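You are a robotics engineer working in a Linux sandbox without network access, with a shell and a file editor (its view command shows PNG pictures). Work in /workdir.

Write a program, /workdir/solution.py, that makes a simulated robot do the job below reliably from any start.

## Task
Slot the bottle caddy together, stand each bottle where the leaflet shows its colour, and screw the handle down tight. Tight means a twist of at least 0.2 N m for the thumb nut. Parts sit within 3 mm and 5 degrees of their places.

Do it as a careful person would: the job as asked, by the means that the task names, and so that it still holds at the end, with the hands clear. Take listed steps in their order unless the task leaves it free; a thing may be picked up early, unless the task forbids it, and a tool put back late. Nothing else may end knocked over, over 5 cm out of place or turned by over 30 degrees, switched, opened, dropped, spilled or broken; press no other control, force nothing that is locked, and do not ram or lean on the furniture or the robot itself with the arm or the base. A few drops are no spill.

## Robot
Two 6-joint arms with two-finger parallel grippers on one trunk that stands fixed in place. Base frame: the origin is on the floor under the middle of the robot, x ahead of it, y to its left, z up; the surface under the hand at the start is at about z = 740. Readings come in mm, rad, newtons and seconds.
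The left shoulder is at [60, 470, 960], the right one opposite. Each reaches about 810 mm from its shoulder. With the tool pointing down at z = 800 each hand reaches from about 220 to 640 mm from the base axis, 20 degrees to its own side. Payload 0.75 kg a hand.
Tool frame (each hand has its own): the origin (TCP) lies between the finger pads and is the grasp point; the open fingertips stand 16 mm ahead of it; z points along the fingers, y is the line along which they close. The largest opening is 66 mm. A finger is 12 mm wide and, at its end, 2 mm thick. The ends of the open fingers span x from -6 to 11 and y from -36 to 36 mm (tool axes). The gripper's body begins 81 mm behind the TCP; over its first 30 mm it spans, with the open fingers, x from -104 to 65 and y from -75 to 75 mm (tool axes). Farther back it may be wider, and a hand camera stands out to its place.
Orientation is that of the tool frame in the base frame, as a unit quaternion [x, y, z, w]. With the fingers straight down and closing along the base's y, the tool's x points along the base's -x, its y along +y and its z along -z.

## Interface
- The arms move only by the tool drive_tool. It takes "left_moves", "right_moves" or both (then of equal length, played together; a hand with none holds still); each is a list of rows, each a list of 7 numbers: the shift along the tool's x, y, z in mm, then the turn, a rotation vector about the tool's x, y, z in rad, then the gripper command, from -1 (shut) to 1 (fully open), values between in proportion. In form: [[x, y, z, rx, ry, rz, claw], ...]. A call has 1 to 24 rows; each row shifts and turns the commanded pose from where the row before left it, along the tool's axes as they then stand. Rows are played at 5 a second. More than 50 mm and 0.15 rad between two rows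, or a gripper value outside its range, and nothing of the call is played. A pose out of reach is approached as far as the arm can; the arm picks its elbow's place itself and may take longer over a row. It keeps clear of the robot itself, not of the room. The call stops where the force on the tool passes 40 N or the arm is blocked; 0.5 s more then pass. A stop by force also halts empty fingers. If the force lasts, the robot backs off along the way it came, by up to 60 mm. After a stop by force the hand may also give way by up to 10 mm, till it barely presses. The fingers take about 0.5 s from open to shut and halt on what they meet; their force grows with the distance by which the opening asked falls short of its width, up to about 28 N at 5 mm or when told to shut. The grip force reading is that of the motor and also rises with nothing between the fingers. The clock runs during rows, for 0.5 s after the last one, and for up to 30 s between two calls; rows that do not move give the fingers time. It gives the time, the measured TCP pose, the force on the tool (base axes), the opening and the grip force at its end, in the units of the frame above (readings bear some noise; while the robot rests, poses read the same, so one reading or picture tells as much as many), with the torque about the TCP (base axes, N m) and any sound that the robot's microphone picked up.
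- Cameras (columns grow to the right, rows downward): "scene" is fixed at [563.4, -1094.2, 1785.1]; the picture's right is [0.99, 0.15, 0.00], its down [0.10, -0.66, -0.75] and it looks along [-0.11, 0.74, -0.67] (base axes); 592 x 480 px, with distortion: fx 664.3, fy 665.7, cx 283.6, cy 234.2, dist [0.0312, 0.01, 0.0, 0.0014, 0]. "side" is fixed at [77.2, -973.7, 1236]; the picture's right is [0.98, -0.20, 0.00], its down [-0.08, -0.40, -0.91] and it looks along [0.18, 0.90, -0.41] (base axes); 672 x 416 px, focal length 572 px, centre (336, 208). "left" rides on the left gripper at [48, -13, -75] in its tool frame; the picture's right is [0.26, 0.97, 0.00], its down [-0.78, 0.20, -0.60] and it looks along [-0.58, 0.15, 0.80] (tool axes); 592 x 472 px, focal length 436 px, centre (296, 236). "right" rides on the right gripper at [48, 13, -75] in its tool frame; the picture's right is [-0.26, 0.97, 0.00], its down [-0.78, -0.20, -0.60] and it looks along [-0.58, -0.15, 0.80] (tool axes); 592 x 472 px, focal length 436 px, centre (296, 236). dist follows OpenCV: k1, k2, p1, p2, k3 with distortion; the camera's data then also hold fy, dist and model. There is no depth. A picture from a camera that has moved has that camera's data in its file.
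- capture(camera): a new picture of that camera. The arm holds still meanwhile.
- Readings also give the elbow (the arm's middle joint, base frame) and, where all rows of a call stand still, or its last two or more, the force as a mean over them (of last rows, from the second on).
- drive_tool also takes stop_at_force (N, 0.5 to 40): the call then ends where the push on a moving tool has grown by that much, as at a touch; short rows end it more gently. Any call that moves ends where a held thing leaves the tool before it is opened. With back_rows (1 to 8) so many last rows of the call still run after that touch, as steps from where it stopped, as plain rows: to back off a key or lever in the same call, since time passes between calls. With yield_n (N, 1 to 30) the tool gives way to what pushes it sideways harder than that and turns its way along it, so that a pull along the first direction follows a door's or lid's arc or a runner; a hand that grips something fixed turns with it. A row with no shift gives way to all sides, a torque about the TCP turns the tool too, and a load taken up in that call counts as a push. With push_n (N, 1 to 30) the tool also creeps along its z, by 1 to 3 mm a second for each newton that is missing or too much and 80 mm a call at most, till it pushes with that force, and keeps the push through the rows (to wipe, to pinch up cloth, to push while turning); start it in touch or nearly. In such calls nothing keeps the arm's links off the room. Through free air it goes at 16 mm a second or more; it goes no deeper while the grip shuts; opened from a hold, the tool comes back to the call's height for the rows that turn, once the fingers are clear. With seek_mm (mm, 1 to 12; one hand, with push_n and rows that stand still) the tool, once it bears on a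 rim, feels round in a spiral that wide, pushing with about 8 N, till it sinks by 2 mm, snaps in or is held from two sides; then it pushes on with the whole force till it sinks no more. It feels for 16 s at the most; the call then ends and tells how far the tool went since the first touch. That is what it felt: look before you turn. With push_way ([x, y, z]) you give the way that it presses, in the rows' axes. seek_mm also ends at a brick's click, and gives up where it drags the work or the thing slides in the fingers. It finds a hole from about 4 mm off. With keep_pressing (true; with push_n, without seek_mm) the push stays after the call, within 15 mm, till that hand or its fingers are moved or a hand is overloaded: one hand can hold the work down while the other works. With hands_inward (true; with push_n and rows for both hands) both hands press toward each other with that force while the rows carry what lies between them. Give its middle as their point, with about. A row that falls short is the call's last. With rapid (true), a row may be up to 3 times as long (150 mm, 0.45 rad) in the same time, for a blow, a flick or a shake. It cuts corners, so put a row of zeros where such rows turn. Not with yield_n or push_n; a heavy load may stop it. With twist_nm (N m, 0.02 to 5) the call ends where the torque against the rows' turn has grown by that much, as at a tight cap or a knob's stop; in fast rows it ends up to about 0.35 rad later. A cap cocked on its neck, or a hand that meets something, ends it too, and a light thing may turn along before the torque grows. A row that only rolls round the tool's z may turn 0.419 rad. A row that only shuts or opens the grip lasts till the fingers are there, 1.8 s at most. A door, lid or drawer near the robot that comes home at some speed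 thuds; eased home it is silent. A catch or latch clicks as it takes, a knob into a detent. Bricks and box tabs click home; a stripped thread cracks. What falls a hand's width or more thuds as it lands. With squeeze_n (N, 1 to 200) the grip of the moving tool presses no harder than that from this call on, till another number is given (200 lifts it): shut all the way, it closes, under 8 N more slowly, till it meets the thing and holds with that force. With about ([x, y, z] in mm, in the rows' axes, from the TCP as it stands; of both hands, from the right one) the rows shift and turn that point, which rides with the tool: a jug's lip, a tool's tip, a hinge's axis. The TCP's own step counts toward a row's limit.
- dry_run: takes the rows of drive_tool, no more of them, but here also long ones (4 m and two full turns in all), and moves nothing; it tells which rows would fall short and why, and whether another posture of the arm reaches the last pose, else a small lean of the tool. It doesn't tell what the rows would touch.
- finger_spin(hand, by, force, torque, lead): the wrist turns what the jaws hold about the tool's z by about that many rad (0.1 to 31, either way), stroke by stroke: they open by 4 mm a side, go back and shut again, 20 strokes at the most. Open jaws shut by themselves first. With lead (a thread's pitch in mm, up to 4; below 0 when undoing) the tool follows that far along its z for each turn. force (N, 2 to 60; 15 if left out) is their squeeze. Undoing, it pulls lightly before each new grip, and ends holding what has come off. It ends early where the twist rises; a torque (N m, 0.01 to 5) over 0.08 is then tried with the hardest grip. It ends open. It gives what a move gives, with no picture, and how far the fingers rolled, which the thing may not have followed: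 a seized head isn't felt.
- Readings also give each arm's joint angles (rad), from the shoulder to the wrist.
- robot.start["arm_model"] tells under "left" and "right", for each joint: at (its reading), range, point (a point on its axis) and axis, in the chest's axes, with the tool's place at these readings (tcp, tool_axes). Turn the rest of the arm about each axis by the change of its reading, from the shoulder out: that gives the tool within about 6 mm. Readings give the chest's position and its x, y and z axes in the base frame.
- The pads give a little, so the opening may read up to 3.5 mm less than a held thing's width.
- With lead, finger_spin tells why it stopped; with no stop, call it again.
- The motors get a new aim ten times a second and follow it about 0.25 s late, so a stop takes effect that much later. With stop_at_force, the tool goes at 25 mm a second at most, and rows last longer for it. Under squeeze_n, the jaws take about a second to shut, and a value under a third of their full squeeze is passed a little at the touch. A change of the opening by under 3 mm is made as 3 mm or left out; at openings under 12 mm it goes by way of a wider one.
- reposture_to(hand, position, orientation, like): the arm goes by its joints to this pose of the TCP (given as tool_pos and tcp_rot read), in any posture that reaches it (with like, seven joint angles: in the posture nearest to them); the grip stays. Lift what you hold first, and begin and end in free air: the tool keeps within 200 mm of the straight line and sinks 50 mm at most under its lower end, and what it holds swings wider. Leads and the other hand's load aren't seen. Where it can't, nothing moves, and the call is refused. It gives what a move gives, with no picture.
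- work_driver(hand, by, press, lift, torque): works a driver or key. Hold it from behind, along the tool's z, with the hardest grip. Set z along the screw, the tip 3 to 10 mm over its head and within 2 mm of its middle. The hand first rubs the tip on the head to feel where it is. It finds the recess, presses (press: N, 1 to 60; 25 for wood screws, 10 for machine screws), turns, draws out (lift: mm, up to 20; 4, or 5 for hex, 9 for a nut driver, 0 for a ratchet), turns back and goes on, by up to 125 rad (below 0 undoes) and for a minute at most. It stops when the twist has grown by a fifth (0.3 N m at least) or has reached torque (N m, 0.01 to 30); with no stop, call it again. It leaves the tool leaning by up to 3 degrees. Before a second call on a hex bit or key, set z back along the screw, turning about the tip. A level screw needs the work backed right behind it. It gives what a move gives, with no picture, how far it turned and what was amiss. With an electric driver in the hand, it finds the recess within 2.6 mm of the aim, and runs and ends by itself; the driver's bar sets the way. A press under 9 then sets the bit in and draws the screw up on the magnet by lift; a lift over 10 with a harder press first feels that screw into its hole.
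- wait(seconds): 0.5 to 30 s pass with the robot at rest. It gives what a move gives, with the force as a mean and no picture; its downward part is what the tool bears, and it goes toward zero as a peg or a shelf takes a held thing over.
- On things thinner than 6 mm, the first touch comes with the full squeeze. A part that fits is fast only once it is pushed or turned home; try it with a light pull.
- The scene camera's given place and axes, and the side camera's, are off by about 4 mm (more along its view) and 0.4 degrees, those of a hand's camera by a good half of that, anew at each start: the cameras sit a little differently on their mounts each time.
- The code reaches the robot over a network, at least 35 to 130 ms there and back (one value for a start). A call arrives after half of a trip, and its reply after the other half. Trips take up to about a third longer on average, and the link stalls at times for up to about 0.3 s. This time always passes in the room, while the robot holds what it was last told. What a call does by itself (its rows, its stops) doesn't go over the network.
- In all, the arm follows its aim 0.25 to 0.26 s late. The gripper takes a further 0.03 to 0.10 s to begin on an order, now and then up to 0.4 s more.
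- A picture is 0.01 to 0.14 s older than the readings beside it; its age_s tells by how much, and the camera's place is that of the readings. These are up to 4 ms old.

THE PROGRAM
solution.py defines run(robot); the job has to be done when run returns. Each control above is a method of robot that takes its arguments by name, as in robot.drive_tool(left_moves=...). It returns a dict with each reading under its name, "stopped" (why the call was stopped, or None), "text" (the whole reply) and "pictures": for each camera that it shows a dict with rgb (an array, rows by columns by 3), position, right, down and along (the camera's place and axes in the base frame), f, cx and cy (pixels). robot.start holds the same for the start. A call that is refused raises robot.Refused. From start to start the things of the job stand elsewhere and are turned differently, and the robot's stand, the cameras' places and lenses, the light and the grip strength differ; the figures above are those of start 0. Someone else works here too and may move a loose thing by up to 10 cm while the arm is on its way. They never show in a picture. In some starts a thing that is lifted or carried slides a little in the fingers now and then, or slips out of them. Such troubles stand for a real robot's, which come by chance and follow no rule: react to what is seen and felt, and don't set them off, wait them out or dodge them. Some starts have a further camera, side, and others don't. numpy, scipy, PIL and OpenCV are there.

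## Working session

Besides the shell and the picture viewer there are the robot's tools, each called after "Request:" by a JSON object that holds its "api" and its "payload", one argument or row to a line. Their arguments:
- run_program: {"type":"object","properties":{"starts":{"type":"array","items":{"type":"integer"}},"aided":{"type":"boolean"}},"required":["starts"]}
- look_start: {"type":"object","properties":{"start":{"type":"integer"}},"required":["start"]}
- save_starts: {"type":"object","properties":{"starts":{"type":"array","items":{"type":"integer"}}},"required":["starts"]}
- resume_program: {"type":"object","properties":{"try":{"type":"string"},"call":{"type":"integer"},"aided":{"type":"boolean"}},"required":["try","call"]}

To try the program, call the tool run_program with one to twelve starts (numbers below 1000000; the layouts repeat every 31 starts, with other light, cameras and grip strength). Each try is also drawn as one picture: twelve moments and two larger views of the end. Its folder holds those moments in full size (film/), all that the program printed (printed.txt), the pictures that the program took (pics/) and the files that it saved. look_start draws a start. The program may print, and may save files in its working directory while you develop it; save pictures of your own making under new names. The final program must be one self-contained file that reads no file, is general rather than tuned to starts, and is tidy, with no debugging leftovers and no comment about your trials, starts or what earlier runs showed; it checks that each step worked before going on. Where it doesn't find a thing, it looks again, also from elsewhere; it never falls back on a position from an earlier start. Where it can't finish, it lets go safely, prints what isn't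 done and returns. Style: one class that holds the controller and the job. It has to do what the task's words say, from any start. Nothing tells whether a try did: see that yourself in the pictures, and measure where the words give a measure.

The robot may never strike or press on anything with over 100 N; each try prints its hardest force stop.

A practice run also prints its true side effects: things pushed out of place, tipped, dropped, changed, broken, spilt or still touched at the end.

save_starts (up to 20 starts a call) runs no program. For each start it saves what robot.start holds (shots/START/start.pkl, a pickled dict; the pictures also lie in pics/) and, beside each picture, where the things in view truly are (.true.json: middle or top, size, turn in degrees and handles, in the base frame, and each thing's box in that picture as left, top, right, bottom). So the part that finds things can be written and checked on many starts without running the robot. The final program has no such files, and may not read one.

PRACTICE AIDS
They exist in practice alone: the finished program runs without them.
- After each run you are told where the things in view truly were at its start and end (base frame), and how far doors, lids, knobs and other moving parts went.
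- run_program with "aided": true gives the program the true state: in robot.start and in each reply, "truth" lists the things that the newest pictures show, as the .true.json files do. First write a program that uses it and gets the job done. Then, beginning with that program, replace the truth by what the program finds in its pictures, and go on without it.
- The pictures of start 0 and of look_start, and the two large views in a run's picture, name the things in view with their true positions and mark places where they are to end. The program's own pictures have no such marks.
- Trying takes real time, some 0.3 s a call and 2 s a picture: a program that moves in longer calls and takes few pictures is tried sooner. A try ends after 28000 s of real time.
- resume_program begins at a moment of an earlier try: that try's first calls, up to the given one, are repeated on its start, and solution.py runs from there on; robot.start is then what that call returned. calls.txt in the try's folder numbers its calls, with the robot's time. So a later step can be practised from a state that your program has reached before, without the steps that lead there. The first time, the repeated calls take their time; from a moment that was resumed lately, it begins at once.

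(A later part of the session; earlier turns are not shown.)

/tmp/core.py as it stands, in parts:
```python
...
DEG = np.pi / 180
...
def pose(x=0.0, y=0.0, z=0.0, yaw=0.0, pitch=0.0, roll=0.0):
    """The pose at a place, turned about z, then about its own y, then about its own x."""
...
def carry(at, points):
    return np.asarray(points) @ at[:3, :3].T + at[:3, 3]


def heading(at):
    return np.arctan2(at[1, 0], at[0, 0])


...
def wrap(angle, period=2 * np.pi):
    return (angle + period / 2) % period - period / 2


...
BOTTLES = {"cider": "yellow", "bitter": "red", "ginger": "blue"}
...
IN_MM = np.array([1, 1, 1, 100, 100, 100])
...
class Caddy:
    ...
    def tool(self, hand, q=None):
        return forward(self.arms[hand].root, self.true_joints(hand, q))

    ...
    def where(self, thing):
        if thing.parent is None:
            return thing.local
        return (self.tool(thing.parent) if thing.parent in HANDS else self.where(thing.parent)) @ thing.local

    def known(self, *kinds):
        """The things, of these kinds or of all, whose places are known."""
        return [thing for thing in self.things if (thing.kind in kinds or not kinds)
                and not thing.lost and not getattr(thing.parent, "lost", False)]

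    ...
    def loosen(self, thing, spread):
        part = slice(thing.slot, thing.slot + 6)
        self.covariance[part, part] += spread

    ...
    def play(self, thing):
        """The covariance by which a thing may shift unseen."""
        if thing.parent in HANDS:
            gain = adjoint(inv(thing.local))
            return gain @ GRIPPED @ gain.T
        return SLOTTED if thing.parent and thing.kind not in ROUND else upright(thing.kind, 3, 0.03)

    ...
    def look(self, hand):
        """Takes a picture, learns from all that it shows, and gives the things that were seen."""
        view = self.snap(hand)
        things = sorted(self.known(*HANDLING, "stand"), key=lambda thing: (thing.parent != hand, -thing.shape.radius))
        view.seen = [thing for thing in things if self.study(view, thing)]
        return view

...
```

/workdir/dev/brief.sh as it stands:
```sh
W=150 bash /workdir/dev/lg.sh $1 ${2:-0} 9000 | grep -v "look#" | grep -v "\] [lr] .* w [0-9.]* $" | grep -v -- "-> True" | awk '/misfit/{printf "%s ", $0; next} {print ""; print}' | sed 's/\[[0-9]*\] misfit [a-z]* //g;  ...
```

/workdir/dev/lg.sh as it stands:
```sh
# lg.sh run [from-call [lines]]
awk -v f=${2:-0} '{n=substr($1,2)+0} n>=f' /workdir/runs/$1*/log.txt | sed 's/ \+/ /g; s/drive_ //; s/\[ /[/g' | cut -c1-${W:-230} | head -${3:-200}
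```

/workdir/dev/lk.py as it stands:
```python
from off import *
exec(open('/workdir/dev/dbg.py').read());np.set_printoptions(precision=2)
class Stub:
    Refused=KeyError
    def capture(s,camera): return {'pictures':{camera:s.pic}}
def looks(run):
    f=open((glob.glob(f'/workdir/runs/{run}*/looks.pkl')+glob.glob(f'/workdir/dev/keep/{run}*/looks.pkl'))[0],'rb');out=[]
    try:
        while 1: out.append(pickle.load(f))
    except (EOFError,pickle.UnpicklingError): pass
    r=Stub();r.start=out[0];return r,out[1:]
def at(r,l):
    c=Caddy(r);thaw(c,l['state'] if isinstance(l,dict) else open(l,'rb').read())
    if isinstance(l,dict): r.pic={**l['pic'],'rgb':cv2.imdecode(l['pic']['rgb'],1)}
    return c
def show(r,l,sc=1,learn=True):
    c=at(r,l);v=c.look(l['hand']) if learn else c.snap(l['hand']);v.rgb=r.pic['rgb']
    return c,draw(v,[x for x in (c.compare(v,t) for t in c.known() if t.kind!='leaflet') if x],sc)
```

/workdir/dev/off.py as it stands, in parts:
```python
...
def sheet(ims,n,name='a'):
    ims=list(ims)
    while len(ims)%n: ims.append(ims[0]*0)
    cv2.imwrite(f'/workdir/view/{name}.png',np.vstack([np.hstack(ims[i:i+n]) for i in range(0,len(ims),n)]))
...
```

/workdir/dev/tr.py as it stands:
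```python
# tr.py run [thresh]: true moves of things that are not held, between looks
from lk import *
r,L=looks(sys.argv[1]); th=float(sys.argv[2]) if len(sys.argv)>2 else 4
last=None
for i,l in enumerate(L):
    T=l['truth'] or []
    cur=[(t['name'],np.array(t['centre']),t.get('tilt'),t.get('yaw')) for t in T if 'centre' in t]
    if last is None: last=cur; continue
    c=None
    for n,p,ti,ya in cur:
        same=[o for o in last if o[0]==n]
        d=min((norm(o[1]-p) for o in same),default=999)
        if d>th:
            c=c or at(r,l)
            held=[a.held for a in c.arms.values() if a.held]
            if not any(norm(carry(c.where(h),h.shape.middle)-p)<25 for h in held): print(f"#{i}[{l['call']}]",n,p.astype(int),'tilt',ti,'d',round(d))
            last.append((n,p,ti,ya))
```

```bash
cd /workdir/dev && sed -n 236,256p ../src/c_vision.py; ./py tr.py 033_start133 2.5 | tr '\n' ';'; bash brief.sh 033_start133 560 60 | cut -c1-600
```

```text
def guesses(view, camera, shape, rng, count=3000):
    """A few upright poses on the table at which a shape's colours fit the picture, each with a score."""
    paint, probes = shape.paints[0]
    pixels = np.argwhere((likeness(paint) > 0.5)[view.colour] & ~view.mask)[:, ::-1]
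    if len(pixels) < 20:
        return []
    probes, steps = rng.choice(probes, count), np.zeros((count, 6))
    steps[:, 5] = 0 if shape.round else rng.uniform(-np.pi, np.pi, count)
    steps[:, :3] = (on_level(view, camera, rng.choice(pixels, count), TABLE + probes[:, 2])
                    - Rotation.from_rotvec(steps[:, 3:]).apply(probes))
    steps = steps[(np.abs(steps[:, :2] - [490, 0]) < [320, 680]).all(1)]
    scores = paint_scores(view, shape.paints, inv(camera), steps)
    if len(shape.halo):
        scores -= 0.6 * paint_scores(view, [(paint, shape.halo)], inv(camera), steps)
    found = []
    while len(found) < 4 and scores.max(initial=0) > 0.35:
        best = steps[scores.argmax()]
        found.append((scores.max(), step_pose(best)))
        scores[np.hypot(norm((steps - best)[:, :2], axis=1), 120 * wrap(steps[:, 5] - best[5], np.pi)) < 40] = 0
#9[24] board stand [480 176 751] tilt 0 d 999;#25[76] caddy frame [471 -60 834] tilt 0 d 61;#28[89] caddy frame [391 -14 834] tilt 0 d 92;#31[102] caddy frame [412 -24 834] tilt 0 d 23;#34[115] caddy frame [390   0 834] tilt 0 d 14;#91[235] caddy frame [413 -29 834] tilt 0 d 5;#91[235] side board [405 -98 783] tilt 0 d 48;#91[235] side board [421  38 783] tilt 0 d 27;#91[235] middle board [412 -30 783] tilt 0 d 36;#122[307] caddy frame [ 476 -123  834] tilt 0 d 35;#122[307] side board [ 436 -179  783] tilt 0 d 87;#122[307] side board [516 -69 783] tilt 0 d 115;#122[307] middle board [ 476 -124  783] tilt 0 d 114;#122[307] cross board [ 504 -143  783] tilt 1 d 123;#122[307] cross board [ 448 -104  783] tilt 1 d 68;#125[320] caddy frame [ 504 -113  834] tilt 0 d 6;#125[320] side board [ 455 -160  783] tilt 0 d 27;#125[320] side board [554 -67 783] tilt 0 d 38;#125[320] middle board [ 504 -114  783] tilt 0 d 30;#125[320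] cross board [ 528 -138  783] tilt 0 d 25;#125[320] cross board [481 -90 783] tilt 0 d 36;#128[333] caddy frame [403 -49 834] tilt 0 d 22;#128[333] side board [339 -74 783] tilt 0 d 31;#128[333] side board [467 -26 783] tilt 0 d 65;#128[333] middle board [403 -50 783] tilt 0 d 22;#128[333] cross board [415 -82 783] tilt 0 d 40;#128[333] cross board [391 -19 783] tilt 0 d 14;#336[751] ginger stubby bottle [ 390 -123  824] tilt 0 d 3;#338[763] bitter stubby bottle [ 456 -102  824] tilt 0 d 3;#338[763] cider stubby bottle [371 -62 824] tilt 0 d 3;#338[763] thumb nut [ 440 -155  930] tilt 0 d 4;#342[788] thumb nut [ 440 -155  927] tilt 0 d 3;#344[821] side board [466 -29 783] tilt 0 d 3;#344[821] cider stubby bottle [435 -39 824] tilt 0 d 3;#344[821] ginger stubby bottle [410  25 824] tilt 0 d 3;#346[855] caddy frame [401 -52 834] tilt 0 d 4;#346[855] side board [336 -74 783] tilt 0 d 3;#346[855] middle board [401 -52 783] tilt 0 d 3;#346[855] cross board [412 -84 783] tilt 0 d 4;#346[855] bitter stubby bottle [ 454 -105  824] tilt 0 d 4;#346[855] ginger stubby bottle [ 387 -125  824] tilt 0 d 4;#346[855] handle bar [401 -52 912] tilt 0 d 3;#346[855] thumb nut [ 437 -157  927] tilt 0 d 4;#363[956] thumb nut [366  53 930] tilt 0 d 3;#366[974] thumb nut [366  53 927] tilt 0 d 3;h194 [0.7 2.5]t0.6 h179 [2. 9.2]t0.3 h194 [0.9 4.6]t1.0 h179 [1.8 9.1]t0.5 h194 [1.5 2.2]t0.6 h179 [2. 9.1]t0.4 h194 [0.7 2.7]t0.8 h179 [2.4 9.1]t0.4 h194 [1.6 2. ]t0.9 h194 [1.4 -0.7]t0.1 h179 [3.7 9.1]t0.3 h194 [0.3 1.8]t0.8 h179 [2.6 9.3]t0.3 h194 [1.9 -0.2]t0.6 h194 [1.4 -0.3]t0.1 h179 [3.5 9.2]t0.4 h194 [1.3 2.3]t0.6 h179 [2.7 9.2]t0.5 h194 [2.7 2.3]t0.9 h194 [1.1 -0.2]t0.2 h179 [3.5 9.1]t0.4 h194 [1.6 2.2]t0.8 h194 [1.2 -2.8]t0.1 h179 [4.1 9.2]t0.5 h194 [1.6 3.4]t1.0 h194 [2.1 0.2]t0.1 h194 [2.6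 3.7]t0.5 h194 [2.3 0.1]t0.3 h194 [1.5 0.3]t0.5 h179 [2.3 9.1]t0.5 
[652] deliver RAISED the handle does not go into its place
[652] fill RAISED the handle does not go into its place
[652] RECOVER
[654] DELIVER left handle[708.1 286.8 740.5]
h13 [2.5 -0. ]t1.1 h1 [1.8 -0.9]t1.0 
[663] SURVEY 
[694] FILL handle[407. -51.2 905.2]
[694] PICK handle96 left lean40 cost10 at[712.2 280.8]
[702] DELIVER left handle[406.9 -51.2 905.2]
h194 [1.3 0.8]t0.4 h179 [0.8 2.7]t0.8 h165 [0.3 0.4]t0.3 h165 [0.8 0.2]t0.7 
[720] FILL nut[445.6 -155. 925.8]
[720] PICK nut138 right lean0 cost3 at[355.5 -293.4]
[728] DELIVER right nut[445.6 -155. 925.8]
h193 [0.3 1.8]t0.3 h186 [0.2 -0. ]t0.3 
[740] SCREW right nut[445.7 -155.2 925.8]
[784] r 16 {'twist_nm': 0.1} t1275 [438.5 -158.3 938.9] F [0.8 0.2 -0.4] Mz -0.14 g 25.4 w 25.1 STOP stopped in row 16 (right hand): the torque grew b
[785] repost r 0 t1276 [438.5 -158.3 938.9] F [0.8 -0.5 -0.9] Mz 0.0 g 24.9 w 24.9 
[790] TWIST right
[803] twist -> 0.31
[808] TWIST right
[818] twist -> 0.29
[823] TWIST right
[836] twist -> 0.31
[841] TWIST right
[851] r 4 t1368 [450.5 -165.1 945.3] F [1.9 1. 1.1] Mz 0.01 g 20.4 w 0.0 STOP stopped in row 4 (right hand): the held thing left the tool; the command
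[852] repost r 0 t1368 [450.3 -165.3 945.3] F [0.4 -1. 1.1] Mz -0.01 g 19.8 w 0.0 
[852] twist -> 0.32
[857] TWIST right
[870] twist -> 0.31
[875] TWIST right
[887] twist -> 0.27
[892] TWIST right
[905] twist -> 0.27
h186 [0.3 -5.4]t0.1 
[908] FILL nut[371.1 50.7 925.6]
[908] PICK nut144 left lean0 cost4 at[398.6 380. ]
[916] DELIVER left nut[371.1 50.7 925.6]
h193 [1.7 -1.6]t0.5 h193 [0.5 2.5]t0.2 h186 [0.6 0.6]t0.5 
[932] SCREW left nut[371.1 51.3 925.6]
[977] l 16 {'twist_nm': 0.1} t1574 [370.8 59.8 942.9] F [0.3 0.8 -0.6] Mz -0.24 g 25.1 w 24.4 STOP stopped in row 12 (left hand): the torque grew by t
[978] repost l 0 t1575 [370.8 59.8 942.9] F [-1.1 -0.3 -0.5] Mz 0.0 g 24.9 w 24.2 
[983] TWIST left
[995] twist -> 0.27
[1000] TWIST left
[1012] twist -> 0.29
[1017] TWIST left
[1020] twist -> 0.34
h186 [0.2 -5.2]t0.1 
```

```bash
cd /workdir/dev; grep -n "DELIVER . *.*handle\|PICK handle" ../runs/033_start133/log.txt | cut -c1-120; cat > /tmp/t.py <<'E'
from lk import *
r,L=looks('033_start133')
for i,l in enumerate(L):
    if 555<l['call']<600 or 702<l['call']<716:
        c=at(r,L[i+1]); h=c.known('handle')[0]
        c0=at(r,l); c.reading=c0.reading
        T={t['name']:t for t in l['truth']}
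        f,t=T['caddy frame'],T['handle bar']
        F=pose(*f['centre'][:2],740,heading(c.where(c.frame))+wrap(f['yaw']*DEG-heading(c.where(c.frame)),np.pi))
        e=inv(c.where(c.frame))@c.where(h)
        print(i,l['call'],l['hand'][0],'est',carry(e,[0,0,7.25]),round(wrap(heading(e),np.pi)/DEG,2),'true',carry(inv(F),t['centre']),wrap((t['yaw']-f['yaw'])*DEG,np.pi)/DEG, 'frame',f['centre'][:2])
E
./py /tmp/t.py | cut -c1-150
```

```text
717:[546] PICK handle96 left lean40 cost12 at[689.5 280. ]
729:[556] DELIVER left handle[407.6 -52.5 905.1]
861:[654] DELIVER left handle[708.1 286.8 740.5]
893:[694] PICK handle96 left lean40 cost10 at[712.2 280.8]
903:[702] DELIVER left handle[406.9 -51.2 905.2]
235 556 l est [ 216.82 -397.02   35.84] 13.16 true [ 209.63 -397.68   37.  ] 13.999999999999995 frame [403.0, -49.0]
236 561 r est [ -0.84   0.4  221.13] 0.26 true [-10.42   0.6  222.  ] 0.9999999999999887 frame [403.0, -49.0]
237 562 l est [ -0.88   0.6  220.94] 0.17 true [-10.42   0.6  222.  ] 0.9999999999999887 frame [403.0, -49.0]
238 564 r est [ -0.43   0.54 203.03] -0.09 true [-10.42   0.6  204.  ] 0.0 frame [403.0, -49.0]
239 565 l est [ -0.49   0.48 202.81] -0.04 true [-10.42   0.6  204.  ] 0.0 frame [403.0, -49.0]
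240 567 r est [ -1.9   -0.05 194.99] 0.17 true [-11.7   0.  196. ] 0.9999999999999887 frame [403.0, -49.0]
241 568 l est [ -1.96   0.13 194.9 ] 0.18 true [-11.7   0.  196. ] 0.9999999999999887 frame [403.0, -49.0]
242 570 r est [ -0.86  -0.16 203.84] 0.2 true [-10.42   0.6  204.  ] 0.9999999999999887 frame [403.0, -49.0]
243 571 l est [ -0.96  -0.01 203.74] 0.17 true [-10.42   0.6  204.  ] 0.0 frame [403.0, -49.0]
244 573 r est [ -1.74  -0.78 194.95] 0.07 true [-11.7   0.  196. ] 0.0 frame [403.0, -49.0]
245 574 l est [ -1.76  -0.8  194.75] 0.07 true [-11.7   0.  196. ] 0.0 frame [403.0, -49.0]
246 576 r est [ -0.39  -0.82 202.37] 0.28 true [ -9.83  -0.68 203.  ] 0.9999999999999887 frame [403.0, -49.0]
247 577 l est [ -0.5   -0.59 202.29] 0.22 true [ -9.83  -0.68 203.  ] 0.9999999999999887 frame [403.0, -49.0]
248 579 r est [ -1.43  -0.75 194.99] 0.05 true [-10.77  -0.34 196.  ] 0.0 frame [403.0, -49.0]
249 580 l est [ -1.41  -0.86 194.76] 0.03 true [-10.77  -0.34 196.  ] 0.0 frame [403.0, -49.0]
250 582 r est [ -0.18  -1.36 202.41] 0.14 true [ -9.83  -0.68 203.  ] 0.9999999999999887 frame [403.0, -49.0]
251 583 l est [ -0.24  -1.33 202.29] 0.09 true [ -9.83  -0.68 203.  ] 0.9999999999999887 frame [403.0, -49.0]
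252 585 r est [ -2.12  -1.64 194.95] -0.11 true [-12.05  -0.94 196.  ] 0.0 frame [403.0, -49.0]
253 586 l est [ -2.13  -1.61 194.81] -0.11 true [-12.05  -0.94 196.  ] 0.0 frame [403.0, -49.0]
254 588 r est [  0.91  -1.45 201.55] -0.01 true [ -8.89  -1.02 202.  ] 0.0 frame [403.0, -49.0]
255 589 l est [  0.85  -1.15 201.37] -0.04 true [ -8.89  -1.02 202.  ] 0.0 frame [403.0, -49.0]
256 591 r est [  0.36  -1.2  200.45] 0.08 true [ -9.83  -0.68 201.  ] 0.0 frame [403.0, -49.0]
257 592 l est [  0.26  -1.2  200.29] 0.05 true [ -9.83  -0.68 201.  ] 0.0 frame [403.0, -49.0]
258 594 r est [ -2.37  -2.32 194.99] 0.28 true [-12.39  -1.88 195.  ] 0.9999999999999887 frame [403.0, -49.0]
259 595 l est [ -2.43  -2.26 194.88] 0.26 true [-12.39  -1.88 195.  ] 0.9999999999999887 frame [403.0, -49.0]
260 597 r est [ -1.04  -0.91 201.5 ] -0.0 true [-10.77  -0.34 202.  ] 0.0 frame [403.0, -49.0]
261 598 l est [ -1.08  -0.76 201.35] -0.02 true [-10.77  -0.34 202.  ] 0.0 frame [403.0, -49.0]
317 706 r est [ -4.92  -0.47 221.33] 0.2 true [ -4.1    0.43 222.  ] 0.9999999999999887 frame [403.0, -50.0]
318 707 l est [ -5.06   0.19 221.51] 0.17 true [ -4.1    0.43 222.  ] 0.9999999999999887 frame [403.0, -50.0]
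319 709 r est [ -0.19  -1.29 201.81] 0.08 true [  0.6   -1.28 202.  ] 0.9999999999999887 frame [403.0, -50.0]
320 710 l est [ -0.32  -0.94 201.83] 0.09 true [  0.6   -1.28 202.  ] 0.9999999999999887 frame [403.0, -50.0]
321 712 r est [ -0.17  -0.33 187.51] 0.16 true [  0.94  -0.34 188.  ] 0.9999999999999887 frame [403.0, -50.0]
322 713 l est [ -0.21  -0.29 187.34] 0.16 true [  0.94  -0.34 188.  ] 0.9999999999999887 frame [403.0, -50.0]
323 715 r est [ -0.26   0.   172.31] -0.1 true [ -0.   0. 173.] 0.9999999999999887 frame [403.0, -50.0]
```

```bash
cd /workdir/dev && cat > /tmp/t.py <<'E'
from lk import *
r,L=looks('033_start133')
ims=[]
for i in (233,234,235,236):
    c=at(r,L[i]); h=c.known('handle')[0]; s=slice(h.slot,h.slot+6)
    print(i,np.sqrt(np.diag(c.covariance[s,s]))*IN_MM, h.parent)
    c,im=show(r,L[i]); ims.append(im)
sheet(ims,2)
E
./py /tmp/t.py; W=200 bash lg.sh 033_start133 546 22 | grep "look#\| l 2 "
```

```text
233 [1.32 1.33 0.18 0.14 0.07 0.27] None
234 [1.88 1.89 0.22 0.16 0.11 1.37] None
235 [ 1.34  0.28  1.67  0.54  2.54 33.56] left
236 [1.45 0.25 1.   0.53 1.59 0.49] left
[546] look#233 r fra69/66 sid55/32 mid63/68 cro63/90 cid74/59 !bit72/25 !gin56/68 nut64/90 | moved []
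[549] l 2 t915 [191.1 -94.2 994.1] F [-0.8 5.3 -0.3] Mz 0.02 g 0.0 w 60.1 
[552] look#234 l han80/87 | moved []
[554] l 2 t926 [681.4 324.8 758.5] F [-0.4 -0.6 3.1] Mz -0.01 g 24.8 w 23.1 
[556] look#235 l han93/84 | moved ['han[-0.1 -0.1 -1.3 0. 0.7 0.2]']
```

View /workdir/dev/view/a.png

```text
The path /workdir/dev/view/a.png does not exist. Please provide a valid path.
```

View /workdir/view/a.png

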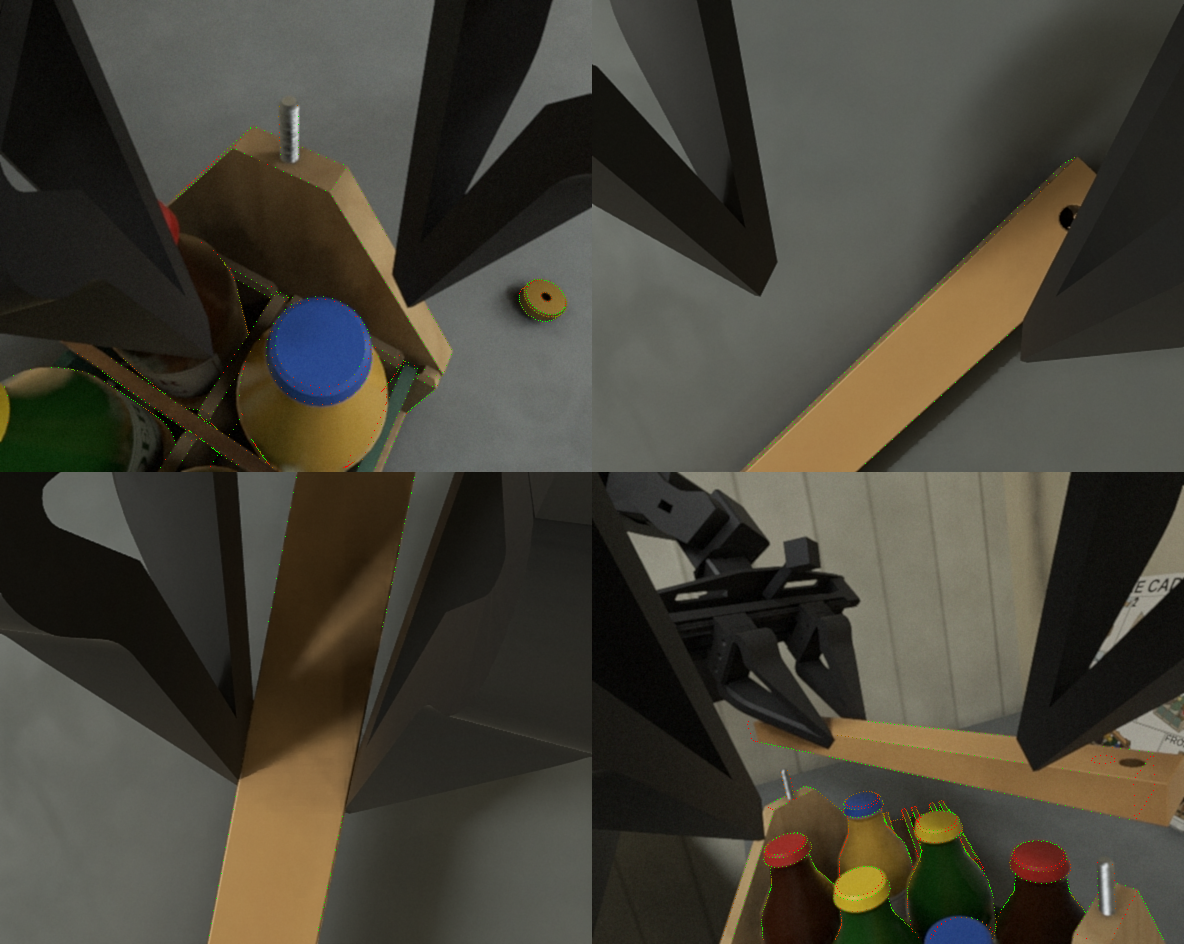

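```bash
cd /workdir/dev && cat > /tmp/t.py <<'E'
from lk import *
r,L=looks('033_start133')
for i in (236,238,240,244,248,252):
    out=[]
    for sp in (1,4,9,16):
      for seed in (0,1):
        c=at(r,L[i]); h=c.known('handle')[0]; c.rng=np.random.default_rng(seed)
        c.loosen(h, sp*c.play(h)); c.look(L[i]['hand'])
        out.append(round((inv(c.where(c.frame))@c.where(h))[0,3],1))
    print(i,out)
E
./py /tmp/t.py; W=150 bash lg.sh 033_start133 783 72 | grep -v "look#" | cut -c1-100 | awk '{printf "%s | ", $0} END{print ""}' | sed 's/ t[0-9]* / /g; s/ g [0-9.]*//g' | cut -c1-5200
```

```text
236 [-4.1, -4.8, -9.8, -9.8, -9.8, -9.8, -9.8, -9.8]
238 [-0.4, -0.4, -9.6, -9.6, -9.6, -9.6, -9.6, -9.6]
240 [-11.0, -11.0, -11.0, -11.0, -11.0, -11.1, -11.0, -11.0]
244 [-0.2, -1.7, -11.0, -11.0, -11.0, -11.0, -11.0, -11.0]
248 [-3.2, -3.2, -10.7, -10.7, -10.7, -10.7, -10.7, -10.7]
252 [-3.8, -2.0, -11.3, -11.3, -11.3, -11.3, -11.4, -11.3]
[783] r 2 [437.9 -157.5 939.7] F [0.5 -0.4 0.3] Mz -0.01 w 24.9  | [784] r 16 {'twist_nm': 0.1} [438.5 -158.3 938.9] F [0.8 0.2 -0.4] Mz -0.14 w 25.1 STOP | [785] repost r 0 [438.5 -158.3 938.9] F [0.8 -0.5 -0.9] Mz 0.0 w 24.9  | [786] r 2 [438.5 -158.3 938.9] F [0.6 1.1 -0.1] Mz -0.03 w 48.0  | [787] r 16 [437.7 -158.9 939.5] F [-0.4 -1.5 -1.6] Mz 0.01 w 48.0  | [789] r 2 [438.4 -158.3 940.1] F [0.8 1.2 -1.7] Mz -0.01 w 48.0  | [790] r 2 [438.5 -157.5 940.4] F [0.4 1.1 0.8] Mz -0.01 w 24.9  | [790] TWIST right | [791] r 4 [438.5 -157.5 940.4] F [1. 0.4 -0.7] Mz 0.16 w 25.1  | [792] r 4 [438.5 -157.5 940.4] F [0.8 -0.1 0.6] Mz 0.18 w 25.1  | [793] r 4 [438.4 -157.4 940.6] F [-0.3 0. 0.3] Mz 0.13 w 25.1  | [794] r 4 [438.3 -157.4 940.9] F [-1. -0.5 0.3] Mz 0.07 w 24.9  | [795] r 4 [438. -157.3 941.2] F [-1.5 -0.7 -0.6] Mz 0.04 w 24.6  |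 [796] r 4 [438. -157.2 941.4] F [-1.7 -0.8 -1.4] Mz 0.03 w 24.4  | [797] r 4 [438.2 -157.2 941.3] F [1.9 0. -0.4] Mz 0.07 w 24.4  | [798] r 4 [438.5 -157.3 941.3] F [2.4 2.1 -0.7] Mz 0.19 w 24.4  | [799] r 4 [438.6 -157.3 941.3] F [1.6 -0.1 0.2] Mz 0.29 w 24.4  | [800] r 4 [439. -157.4 941.3] F [1.9 1.7 0.6] Mz 0.31 w 24.4  | [801] r 4 [439.5 -157.6 941. ] F [4.2 2.3 1. ] Mz 0.26 w 24.6  | [802] r 4 [440.1 -157.7 941.2] F [4.2 1.8 0. ] Mz 0.2 w 24.9  | [803] r 4 [440.6 -158.1 941.3] F [3.5 2.2 -0.7] Mz 0.2 w 24.9  | [803] twist -> 0.31 | [804] r 2 [440.5 -157.5 944. ] F [3.7 3.1 0.3] Mz -0.02 w 48.0  | [805] r 4 [439.2 -157.7 944. ] F [2.4 0.4 -0.4] Mz 0.01 w 48.0  | [807] r 2 [439.1 -157.6 944. ] F [2.8 2.4 -0.5] Mz 0.02 w 48.0  | [808] r 2 [439.2 -157.3 944.1] F [3.7 2.7 -0.1] Mz 0.08 w 24.6  | [808] TWIST right | [809] r 4 [439.5 -157.3 944.1] F [4.5 4.1 1.3] Mz 0.24 w 24.6  | [810] r 4 [439.8 -157.3 944. ] F [5.9 4.2 0.8] Mz 0.29 w 24.9  | [811] r 4 [440.5 -157.6 944.1] F [6.3 4.3 0.2] Mz 0.29 w 24.9  | [812] r 4 [440.3 -158.4 944.3] F [4. 2.4 -2. ] Mz 0.06 w 24.4  | [813] r 4 [441. -158.6 944.3] F [6.7 3.1 0.3] Mz 0.1 w 24.2  | [814] r 4 [441.6 -158.9 944.4] F [7.7 4.1 -0.4] Mz 0.16 w 24.2  | [815] r 4 [442. -159.2 944.4] F [7.4 3.8 -0.3] Mz 0.23 w 24.2  | [816] r 4 [442. -159.7 944.6] F [5.9 2. 0.3] Mz 0.19 w 24.2  | [817] r 4 [442.8 -160.4 944.6] F [7.9 3.9 0. ] Mz 0.0 w 23.5  | [818] r 4 [443.5 -161.2 944.3] F [3.6 1.1 0.6] Mz -0.12 w 22.9  | [818] twist -> 0.29 | [819] r 2 [439.2 -157.6 944.4] F [-0.2 0. -0.9] Mz 0.0 w 47.7  | [820] r 4 [438.7 -158. 944.4] F [1.9 2.7 0.5] Mz 0.03 w 47.7  | [822] r 2 [437. -158.1 941.3] F [4.1 2.5 0.6] Mz -0.01 w 47.7  | [823] r 2 [436.9 -158.5 941.1] F [1.7 1.8 -0.5] Mz 0.05 w 24.6  | [823] TWIST right | [824] r 4 [436.9 -158.4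 941.1] F [2.5 1.7 0.4] Mz 0.26 w 24.6  | [825] r 4 [436.9 -158.4 941.1] F [3.7 2. -0.3] Mz 0.19 w 24.9  | [826] r 4 [436.9 -158.4 941.1] F [3.3 1.4 0.2] Mz 0.19 w 25.1  | [827] r 4 [436.9 -158.4 941.1] F [2.9 1. -0.4] Mz 0.13 w 25.1  | [828] r 4 [436.9 -158.4 941.1] F [3. 2.4 -0.4] Mz 0.13 w 25.1  | [829] r 4 [436.6 -158.4 941.1] F [0.5 0.1 -0.3] Mz 0.06 w 24.9  | [830] r 4 [436.1 -158.4 941.6] F [0.2 0.1 0.2] Mz 0.0 w 24.6  | [831] r 4 [436. -158.2 941.6] F [2.1 2.1 -1.3] Mz 0.04 w 24.4  | [832] r 4 [436.2 -158.4 941.6] F [2.7 2.6 -1. ] Mz 0.13 w 24.4  | [833] r 4 [436.6 -158.4 941.6] F [4.8 3.4 -0.2] Mz 0.24 w 24.4  | [834] r 4 [437.1 -158.5 941.3] F [5.4 3. -0.1] Mz 0.31 w 24.4  | [835] r 4 [437.8 -158.7 941.2] F [4.6 3.5 -0.5] Mz 0.3 w 24.6  | [836] r 4 [438.3 -159.1 941.2] F [4.7 2.7 0.2] Mz 0.3 w 24.9  | [836] twist -> 0.31 | [837] r 2 [437.4 -158.3 941.3] F [1.8 0.9 -1.8] Mz -0.02 w 47.7  | [838] r 4 [436.5 -158.5 941.5] F [4.4 2.8 0.5] Mz 0.01 w 47.7  | [840] r 2 [437.4 -157.7 943.7] F [-3.5 -2.3 -1.7] Mz -0.01 w 47.7  | [841] r 2 [437.5 -158.4 943.6] F [-1. -2.5 1. ] Mz 0.0 w 24.4  | [841] TWIST right | [842] r 4 [437.6 -158.3 943.6] F [-2. -1.8 -0.5] Mz 0.32 w 24.4  | [843] r 4 [438.5 -158.3 943.8] F [-1.3 0.4 -0.7] Mz 0.28 w 24.6  | [844] r 4 [438.9 -158.4 943.6] F [-1.4 -1.8 0.3] Mz 0.18 w 24.9  | [845] r 4 [439.6 -158.3 943.7] F [-1.5 -0.9 0.2] Mz 0.17 w 24.9  | [846] r 4 [441. -158.9 943.8] F [0.7 0.9 -0.5] Mz 0.03 w 24.2  | [847] r 4 [441.5 -159.2 943.8] F [-0.9 -1.2 -0.5] Mz 0.07 w 24.0  | 
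```

```bash
cd /workdir/dev && cat > bo.py <<'E'
# bo.py run : true | est offsets of seated bottles over time
from lk import *
r,L=looks(sys.argv[1]); last=None
for i,l in enumerate(L):
    T=l['truth']; fs=[t for t in T if 'frame' in t['name']]
    if not fs or not any('bottle' in t['name'] and abs(t['centre'][2]-824)<2 for t in T): continue
    c=at(r,l); f=fs[0]
    F=pose(*f['centre'][:2],740,heading(c.where(c.frame))+wrap(f['yaw']*DEG-heading(c.where(c.frame)),np.pi))
    cur=[];est=[]
    for s in c.seats:
        if s.kind in BOTTLES and s.thing:
            cur.append(min(((carry(inv(F),t['centre'])-s.local[:3,3])[:2] for t in T if s.kind in t['name']),key=norm,default=np.array([99,99]))); est.append((s.thing.local-s.local)[:2,3])
    if cur and np.abs(cur).max()<30 and (last is None or len(last)!=len(cur) or np.abs(np.array(cur)-last).max()>1.6):
        print(i,l['call'],'  '.join(f'{a[0]:.1f},{a[1]:.1f}|{b[0]:.1f},{b[1]:.1f}' for a,b in zip(cur,est))); last=np.array(cur)
E
for s in 133 134; do ./py bo.py 033_start$s; echo; done; tail -qn2 ../runs/033*/printed.txt | grep bottles
```

```text
152 382 1.3,-0.5|1.0,-1.2
166 411 -0.7,-0.8|0.0,-0.6  1.3,-0.5|1.0,-1.3
182 445 -0.7,-0.8|0.2,-1.7  1.3,-0.5|0.8,-1.4  1.6,0.7|0.8,0.9
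196 474 -0.7,-0.8|-1.3,-1.0  1.3,-0.5|0.2,-1.0  2.8,-0.2|1.1,-1.5  1.6,0.7|0.8,1.0
212 507 -0.7,-0.8|-0.8,-0.8  1.3,-0.5|-0.1,-1.1  2.8,-0.2|2.7,-0.3  1.6,0.7|0.5,0.7  1.0,1.4|1.3,1.0
234 552 -0.7,-0.8|-0.6,-0.1  1.3,-0.5|0.3,-1.3  2.8,-0.2|2.6,-0.4  1.6,0.7|1.6,0.8  2.6,2.6|1.6,1.0  1.0,1.4|0.5,-0.0
346 855 -0.3,-1.1|0.1,-0.7  0.6,-1.1|-1.4,-0.4  2.5,-1.2|-4.3,-1.1  0.6,1.1|1.8,2.3  3.5,3.0|3.9,3.2  0.6,-0.2|-1.8,3.0

312 690 -0.7,2.1|-0.3,1.3
326 718 -1.4,-1.2|-1.2,-1.3  -0.7,2.1|0.5,3.0
346 762 -1.4,-1.2|-1.2,-1.2  -0.7,2.1|0.3,2.9  -0.3,0.2|0.1,0.1
360 794 -1.4,-1.2|0.5,-1.9  -0.7,2.1|0.3,2.9  0.3,-0.2|-0.0,-0.3  -0.3,0.2|0.1,0.2
374 823 -1.4,-1.2|0.6,-1.5  -0.7,2.1|-1.0,2.5  0.3,-0.2|-0.1,-0.2  -0.3,0.2|0.6,0.2  -1.4,0.5|-1.5,0.1
404 882 -1.4,-1.2|-1.0,-2.1  -0.7,2.1|-2.1,0.7  0.3,-0.2|-0.1,-0.2  -0.3,0.2|0.6,0.4  -1.4,0.5|-0.6,-2.0  -0.0,-0.3|-0.0,-1.0

bottles  twists []
bottles 0.6,1.5|-0.6,1.8  -1.5,1.6|-1.4,1.1  -2.5,-1.1|-1.6,-0.4  -0.2,0.4|-0.6,0.3  -1.8,-0.5|-1.1,0.4  -0.5,-1.3|-0.2,-1.0 twists [0.38, 0.46]
bottles -1.0,-0.9|0.4,-0.5  2.0,0.4|1.2,-1.1  2.8,-1.8|2.9,-0.3  1.7,0.0|1.5,0.9  5.1,4.9|3.2,2.8  -1.9,3.1|1.2,1.0 twists [0.31, 0.29, 0.31, 0.32, 0.31, 0.27, 0.27, 0.27, 0.29, 0.34]
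bottles -0.6,-1.0|-2.1,-2.2  -0.6,2.1|-1.4,1.2  -0.1,-0.1|-0.7,-0.4  3.2,-0.0|-0.6,-1.1  -1.6,-1.1|-1.7,-0.3  1.0,-0.8|-0.4,-0.5 twists [0.34, 0.31, 0.33]
bottles -0.2,-0.5|-0.4,-0.4  -2.3,0.1|-1.4,-0.6  -0.4,-0.5|-1.1,0.3  1.0,-1.9|0.3,-0.9  -0.3,1.6|0.4,-1.1  1.4,-0.4|1.5,-0.1 twists [0.3, 0.29, 0.34, 0.34]
bottles -0.1,1.6|0.5,1.5  0.5,0.1|0.4,-0.4  1.4,-1.0|0.7,-0.9  0.9,1.2|0.3,1.0  2.0,0.4|2.7,1.2  1.3,1.2|1.1,0.4 twists [0.35]
bottles 1.8,-0.8|0.4,-1.0  -1.3,0.1|-0.4,-0.0  0.4,-1.3|0.4,1.2  -0.4,0.5|-0.4,-0.2  -0.6,1.0|-0.6,0.8 twists []
bottles -0.2,1.6|-1.6,1.0  1.1,-0.2|0.6,-1.0  -1.2,-3.7|-1.6,-0.8  -1.7,1.2|-1.4,-0.2  1.8,0.7|1.4,0.8  0.9,1.3|-0.4,0.2 twists [0.34, 0.34]
```

```bash
cd /workdir/dev && grep -n "RAISED" ../runs/033_start{134,142,150,129}/log.txt | grep -v "fill RAISED\|park RAISED" | sed 's/.*033_start//; s/log.txt:[0-9]*://' | cut -c1-100; n=$(grep -m1 "RAISED the right arm was stopped" ../runs/033_start142/log.txt | sed 's/^\[\([0-9]*\)\].*/\1/'); W=260 bash lg.sh 033_start142 $((n-12)) 34 | grep -v "look#"
```

```text
134/[61] survey RAISED can't find the cider
134/[129] pick RAISED the nut slipped out of the right hand
134/[129] make_workplace RAISED the nut slipped out of the right hand
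134/[348] deliver RAISED the left arm can't bring the cross to its place
134/[521] deliver RAISED the cross does not go into its place
134/[984] screw RAISED the nut is not seen on its stud
134/[984] deliver RAISED the nut is not seen on its stud
134/[1039] screw RAISED the nut is not seen on its stud
134/[1084] screw RAISED the fingers miss the nut on its stud
142/[393] centre RAISED the right arm was stopped
142/[393] deliver RAISED the right arm was stopped
142/[398] deliver RAISED the right arm was stopped on its way
142/[398] recover RAISED the right arm was stopped on its way
142/[614] pick RAISED the handle slipped out of the left hand
142/[785] deliver RAISED the nut slipped out of the right hand
150/[664] screw RAISED the nut is not seen on its stud
150/[664] deliver RAISED the nut is not seen on its stud
129/[383] pick RAISED the right arm can't lift the cider
129/[518] pick RAISED the ginger slipped out of the right hand
129/[670] deliver RAISED the nut slipped out of the right hand
129/[787] deliver RAISED the nut slipped out of the right hand
[381] r 7 t642 [314.4 -38.1 915.8] F [-0.5 -1.4 16. ] Mz -0.06 g 32.9 w 26.9 
[381] misfit cider h18 [8.5 12.5] tilt 1.6
[382] r 5 t643 [314.3 -38.8 915.3] F [-1.1 -1.5 19.4] Mz -0.03 g 33.0 w 26.9 
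[382] misfit cider h18 [7.8 11.9] tilt 1.5
[383] r 5 t645 [313.8 -38.9 915.1] F [-2. -5.9 22.4] Mz 0.06 g 32.7 w 26.9 
[383] misfit cider h18 [7.3 11.7] tilt 1.5
[384] r 5 t647 [313.4 -40. 914.6] F [-3.9 -7.2 24.2] Mz -0.01 g 32.9 w 26.9 
[384] misfit cider h18 [5.6 11.4] tilt 1.2
[385] r 5 t648 [313.4 -39.1 914.6] F [-2.8 -7.7 27.4] Mz -0.02 g 32.9 w 26.9 
[385] misfit cider h18 [6.3 11.4] tilt 1.4
[386] r 7 t650 [313.6 -37.1 910. ] F [-2.7 -8. 34.5] Mz -0.07 g 33.3 w 26.9 
[386] misfit cider h11 [9. 13.7] tilt 1.8
[387] r 5 t652 [310.8 -38.3 909.6] F [1.4 -1. 1.5] Mz 0.05 g 33.0 w 26.9 
[387] misfit cider h18 [6. 6.4] tilt 1.3
[388] r 5 t654 [313. -39.3 909. ] F [-1.3 -5. 23.7] Mz -0.05 g 32.6 w 26.9 
[388] misfit cider h18 [5.9 5.7] tilt 1.0
[389] r 3 t655 [313. -39.3 909. ] F [-0.7 -3.8 25.8] Mz 0.0 g 32.9 w 26.9 
[389] misfit cider h18 [5.9 5.7] tilt 1.0
[390] r 3 t656 [313.1 -39.4 908.6] F [-0.6 -1.7 31.9] Mz -0.06 g 32.8 w 26.9 
[390] misfit cider h18 [5.6 5.4] tilt 0.8
[391] r 3 t657 [313.2 -39.3 908.6] F [-0.1 -4.1 32.2] Mz 0.01 g 32.9 w 26.9 
[391] misfit cider h18 [5.7 5.4] tilt 0.8
[392] r 6 t659 [312.9 -39.3 905.3] F [0.1 0.8 3.3] Mz 0.03 g 32.9 w 27.1 STOP stopped in row 6 (right hand): the force on the tool passed its limit at 42 N (the readings are from after the stop); the commanded pose is now the measured one 
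[393] repost r 0 t660 [312.8 -39.3 905.3] F [0.1 -2.5 9. ] Mz 0.04 g 33.3 w 27.1 
[393] centre RAISED the right arm was stopped
[393] deliver RAISED the right arm was stopped
[393] fill RAISED the right arm was stopped
[393] RECOVER
[394] r 18 t664 [307.4 -37.2 1029.6] F [-2. -5.5 -6.2] Mz 0.03 g 32.6 w 26.9 
[395] repost r 0 t665 [303.3 -36.3 1019.7] F [0. 0.7 -2.6] Mz 0.0 g 33.2 w 26.9 
[396] l 21 t670 [244.1 447.9 1103.9] F [1. -0.8 0.5] Mz 0.01 g 0.1 w 65.8 
[396] DELIVER right cider[328.2 -541.5 739.9]
[397] r 7 t672 [282.8 -71.6 1057.4] F [1.9 5.3 -2.7] Mz 0.05 g 32.5 w 26.9 
[398] repost r 0 t673 [279.1 -69.9 1047.3] F [0. -0.2 -2.8] Mz -0.01 g 33.1 w 26.9 
```

```bash
cd /workdir/dev && W=190 bash lg.sh 033_start142 356 44 | sed 's/ t[0-9]* / /g; s/ g [0-9.]*//g'; cat > /tmp/t.py <<'E'
from lk import *
r,L=looks('033_start142')
for i,l in enumerate(L):
    if 360<l['call']<405:
        c=at(r,l)
        print(i,l['call'],c.tool('right')[:3,3],[(t['centre'],t['tilt']) for t in l['truth'] if 'cider' in t['name'] or 'frame' in t['name']],[carry(c.where(t),[0,0,72]).round(1).tolist() for t in c.known('cider')])
E
./py /tmp/t.py
```

```text
[356] r 19 [313.5 -42.3 1051.1] F [-2. -4.2 -5.2] Mz -0.05 w 27.1 
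[357] l 21 [441.1 125.2 993.7] F [-4.3 2.8 -0.9] Mz -0.01 w 65.8 
[358] look#140 l fra72/78 sid76/78 sid75/34 mid74/31 cro68/47 cro68/74 cid65/41 gin63/89 cid69/70 bit69/40 nut59/89 | moved ['gin[3.7 2.7 -0.1 0. 0. -0. ]', 'cid[2.4 -0.3 0.3 0.2 -0.5 -0.2]'
[359] look#141 r cid68/70 fra82/68 han94/92 sid84/75 gin79/88 nut70/83 | moved ['gin[-0.8 -4. -0.5 0.1 -0. 0. ]', 'cid[0.3 -0. -0.1 0.1 -0.8 0.5]']
[360] r 15 [311.9 -40.1 968.6] F [0.6 0.1 -3.4] Mz -0.08 w 27.1 
[361] look#142 l fra70/42 sid76/76 !cro65/26 cro66/54 cid65/39 gin59/90 cid75/84 bit69/41 nut56/89 | moved ['cid[-0.3 -0.5 0.4 -0.3 0.6 -0. ]']
[362] look#143 r cid71/70 fra81/61 sid86/60 mid90/80 cro48/39 gin83/60 | moved ['gin[-0.6 -3. -0.5 -0. 0.1 0. ]', 'cid[0.1 0.1 -0.1 0. -0.2 0.1]']
[362] misfit cider h83 [2.8 -1.2] tilt 0.6
[363] r 9 [312.6 -40.6 931.5] F [0.4 0.1 -2.4] Mz -0.03 w 27.1 
[364] look#144 l fra70/46 sid80/77 !cro63/23 cro68/62 cid62/37 gin57/90 cid64/80 bit69/42 nut56/88 | moved ['cid[-1.8 0.1 -0.3 -0. 0.9 0. ]']
[365] look#145 r cid76/69 fra84/66 !sid82/21 mid91/84 cro71/62 cid64/91 | moved ['cid[-0.2 0. 0.2 0. 0.3 -0.1]']
[365] misfit cider h46 [2.2 -1.4] tilt 0.7
[366] r 7 [312.9 -40.6 903.4] F [0.4 1.4 -2.4] Mz -0.05 w 27.1 
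[367] look#146 l fra70/61 sid82/77 !cro64/21 cro68/63 cid62/39 gin62/90 cid65/73 bit68/42 nut56/88 | moved ['cid[-0.8 -0.1 -0.3 -0. 0.5 -0. ]']
[368] look#147 r cid80/67 fra84/74 mid84/90 cro77/53 cid66/74 | moved ['cid[-0.2 0. 0.2 0.1 0.3 -0.1]']
[368] misfit cider h18 [1.6 -1.7] tilt 0.6
[369] r 7 [313.1 -40.2 905.6] F [-0.3 -0.3 -2.8] Mz -0.04 w 27.1 
[370] look#148 l fra71/59 sid83/77 !cro65/23 cro68/55 cid63/38 gin57/90 cid65/70 bit68/41 nut56/87 | moved ['cid[-0.6 0. -0. 0. 0.2 -0. ]']
[371] look#149 r cid76/66 fra81/78 mid85/89 cro76/58 cid66/75 | moved ['cid[-0. 0.3 0.4 0.1 0.1 -0. ]']
[371] misfit cider h18 [0.4 0.6] tilt 0.2
[372] r 5 [313.5 -39.7 899.1] F [-0.6 -1.4 2.5] Mz 0.04 w 27.1 
[373] look#150 l fra71/55 sid82/76 !cro65/22 cro70/50 cid65/41 gin58/90 cid65/68 bit68/42 nut58/87 | moved ['cid[0.8 0.2 -0.8 0.1 -0.6 0. ]']
[374] look#151 r cid77/65 fra81/63 sid59/60 mid89/88 cro73/62 cid69/75 | moved ['cid[-0.4 0.2 0.4 0.1 0.5 -0. ]']
[374] misfit cider h11 [2.1 0.7] tilt 0.3
[375] r 2 [313. -39. 898.2] F [0.5 0.2 1.6] Mz -0.02 w 48.1 
[376] r 7 [312.7 -38.1 933.1] F [1.1 -0.1 -1.6] Mz 0.03 w 48.1 
[377] look#152 l fra70/48 sid83/73 mid78/31 !cro64/27 cro70/59 cid64/39 gin61/90 cid62/74 bit69/41 nut56/91 | moved []
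[378] look#153 r fra89/57 !sid81/14 mid90/82 cro71/50 cro71/60 cid58/71 cid71/67 | moved []
[378] misfit cider h11 [2.6 0.4] tilt 0.1
[378] CENTRE right cider[313.5 -45.3 751.8] cider[311. -44.7 751.4] 
[379] r 7 [312.8 -40.2 897. ] F [-0.9 0.1 1.5] Mz -0.01 w 48.1 
[380] r 2 [312.9 -40. 896.7] F [-0.4 0.2 4.2] Mz -0.01 w 26.9 
[381] r 7 [314.4 -38.1 915.8] F [-0.5 -1.4 16. ] Mz -0.06 w 26.9 
[381] misfit cider h18 [8.5 12.5] tilt 1.6
[382] r 5 [314.3 -38.8 915.3] F [-1.1 -1.5 19.4] Mz -0.03 w 26.9 
[382] misfit cider h18 [7.8 11.9] tilt 1.5
[383] r 5 [313.8 -38.9 915.1] F [-2. -5.9 22.4] Mz 0.06 w 26.9 
[383] misfit cider h18 [7.3 11.7] tilt 1.5
[384] r 5 [313.4 -40. 914.6] F [-3.9 -7.2 24.2] Mz -0.01 w 26.9 
[384] misfit cider h18 [5.6 11.4] tilt 1.2
[385] r 5 [313.4 -39.1 914.6] F [-2.8 -7.7 27.4] Mz -0.02 w 26.9 
[385] misfit cider h18 [6.3 11.4] tilt 1.4
[386] r 7 [313.6 -37.1 910. ] F [-2.7 -8. 34.5] Mz -0.07 w 26.9 
[386] misfit cider h11 [9. 13.7] tilt 1.8
142 361 [311.95 -44.08 965.77] [([341.0, -51.0, 834.0], 0), ([375.0, -56.0, 824.0], 0), ([305.0, -45.0, 895.0], 1)] [[378.6, -55.4, 823.9], [309.1, -43.9, 893.9]]
143 362 [312.17 -44.22 965.96] [([341.0, -51.0, 834.0], 0), ([375.0, -56.0, 824.0], 0), ([305.0, -45.0, 894.0], 1)] [[378.8, -55.5, 823.9], [309.1, -44.2, 894.3]]
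144 364 [313.35 -44.94 928.99] [([341.0, -51.0, 834.0], 0), ([375.0, -56.0, 824.0], 0), ([307.0, -46.0, 857.0], 0)] [[378.9, -55.4, 823.9], [310.8, -44.8, 857.0]]
145 365 [313.21 -44.82 928.89] [([341.0, -51.0, 834.0], 0), ([375.0, -56.0, 824.0], 0), ([307.0, -46.0, 857.0], 0)] [[378.9, -55.4, 823.9], [309.8, -44.6, 856.7]]
146 367 [313.65 -45.7  900.93] [([341.0, -51.0, 834.0], 0), ([375.0, -56.0, 824.0], 0), ([308.0, -46.0, 829.0], 0)] [[378.9, -55.4, 823.9], [310.9, -45.5, 828.8]]
147 368 [313.62 -45.74 900.84] [([341.0, -51.0, 834.0], 0), ([375.0, -56.0, 824.0], 0), ([308.0, -46.0, 829.0], 0)] [[378.9, -55.4, 823.9], [310.5, -45.5, 828.5]]
148 370 [314.11 -45.32 902.87] [([341.0, -51.0, 834.0], 0), ([375.0, -56.0, 824.0], 0), ([309.0, -46.0, 831.0], 1)] [[378.8, -55.4, 823.9], [311.5, -45.2, 830.6]]
149 371 [314.09 -45.31 902.87] [([341.0, -51.0, 834.0], 0), ([375.0, -56.0, 824.0], 0), ([309.0, -46.0, 831.0], 1)] [[378.9, -55.4, 823.9], [311.1, -45.1, 830.6]]
150 373 [314.74 -44.69 896.61] [([341.0, -51.0, 834.0], 0), ([375.0, -56.0, 824.0], 0), ([309.0, -46.0, 825.0], 1)] [[378.8, -55.4, 823.9], [312.3, -44.2, 824.5]]
151 374 [314.7  -44.69 896.53] [([341.0, -51.0, 834.0], 0), ([375.0, -56.0, 824.0], 0), ([310.0, -46.0, 825.0], 1)] [[378.9, -55.4, 824.0], [312.6, -44.2, 823.7]]
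152 377 [313.63 -42.86 930.16] [([341.0, -51.0, 834.0], 0), ([375.0, -56.0, 824.0], 0), ([310.0, -46.0, 824.0], 0)] [[378.8, -55.5, 824.0], [312.8, -43.8, 823.4]]
153 378 [313.63 -42.86 930.16] [([341.0, -51.0, 834.0], 0), ([375.0, -56.0, 824.0], 0), ([310.0, -46.0, 824.0], 0)] [[378.8, -55.5, 824.0], [312.7, -45.7, 823.4]]
154 403 [ 324.07 -546.07  891.14] [([341.0, -51.0, 834.0], 0), ([375.0, -56.0, 824.0], 0), ([315.0, -545.0, 814.0], 5)] [[378.8, -55.4, 823.9], [321.5, -546.4, 820.7]]
```

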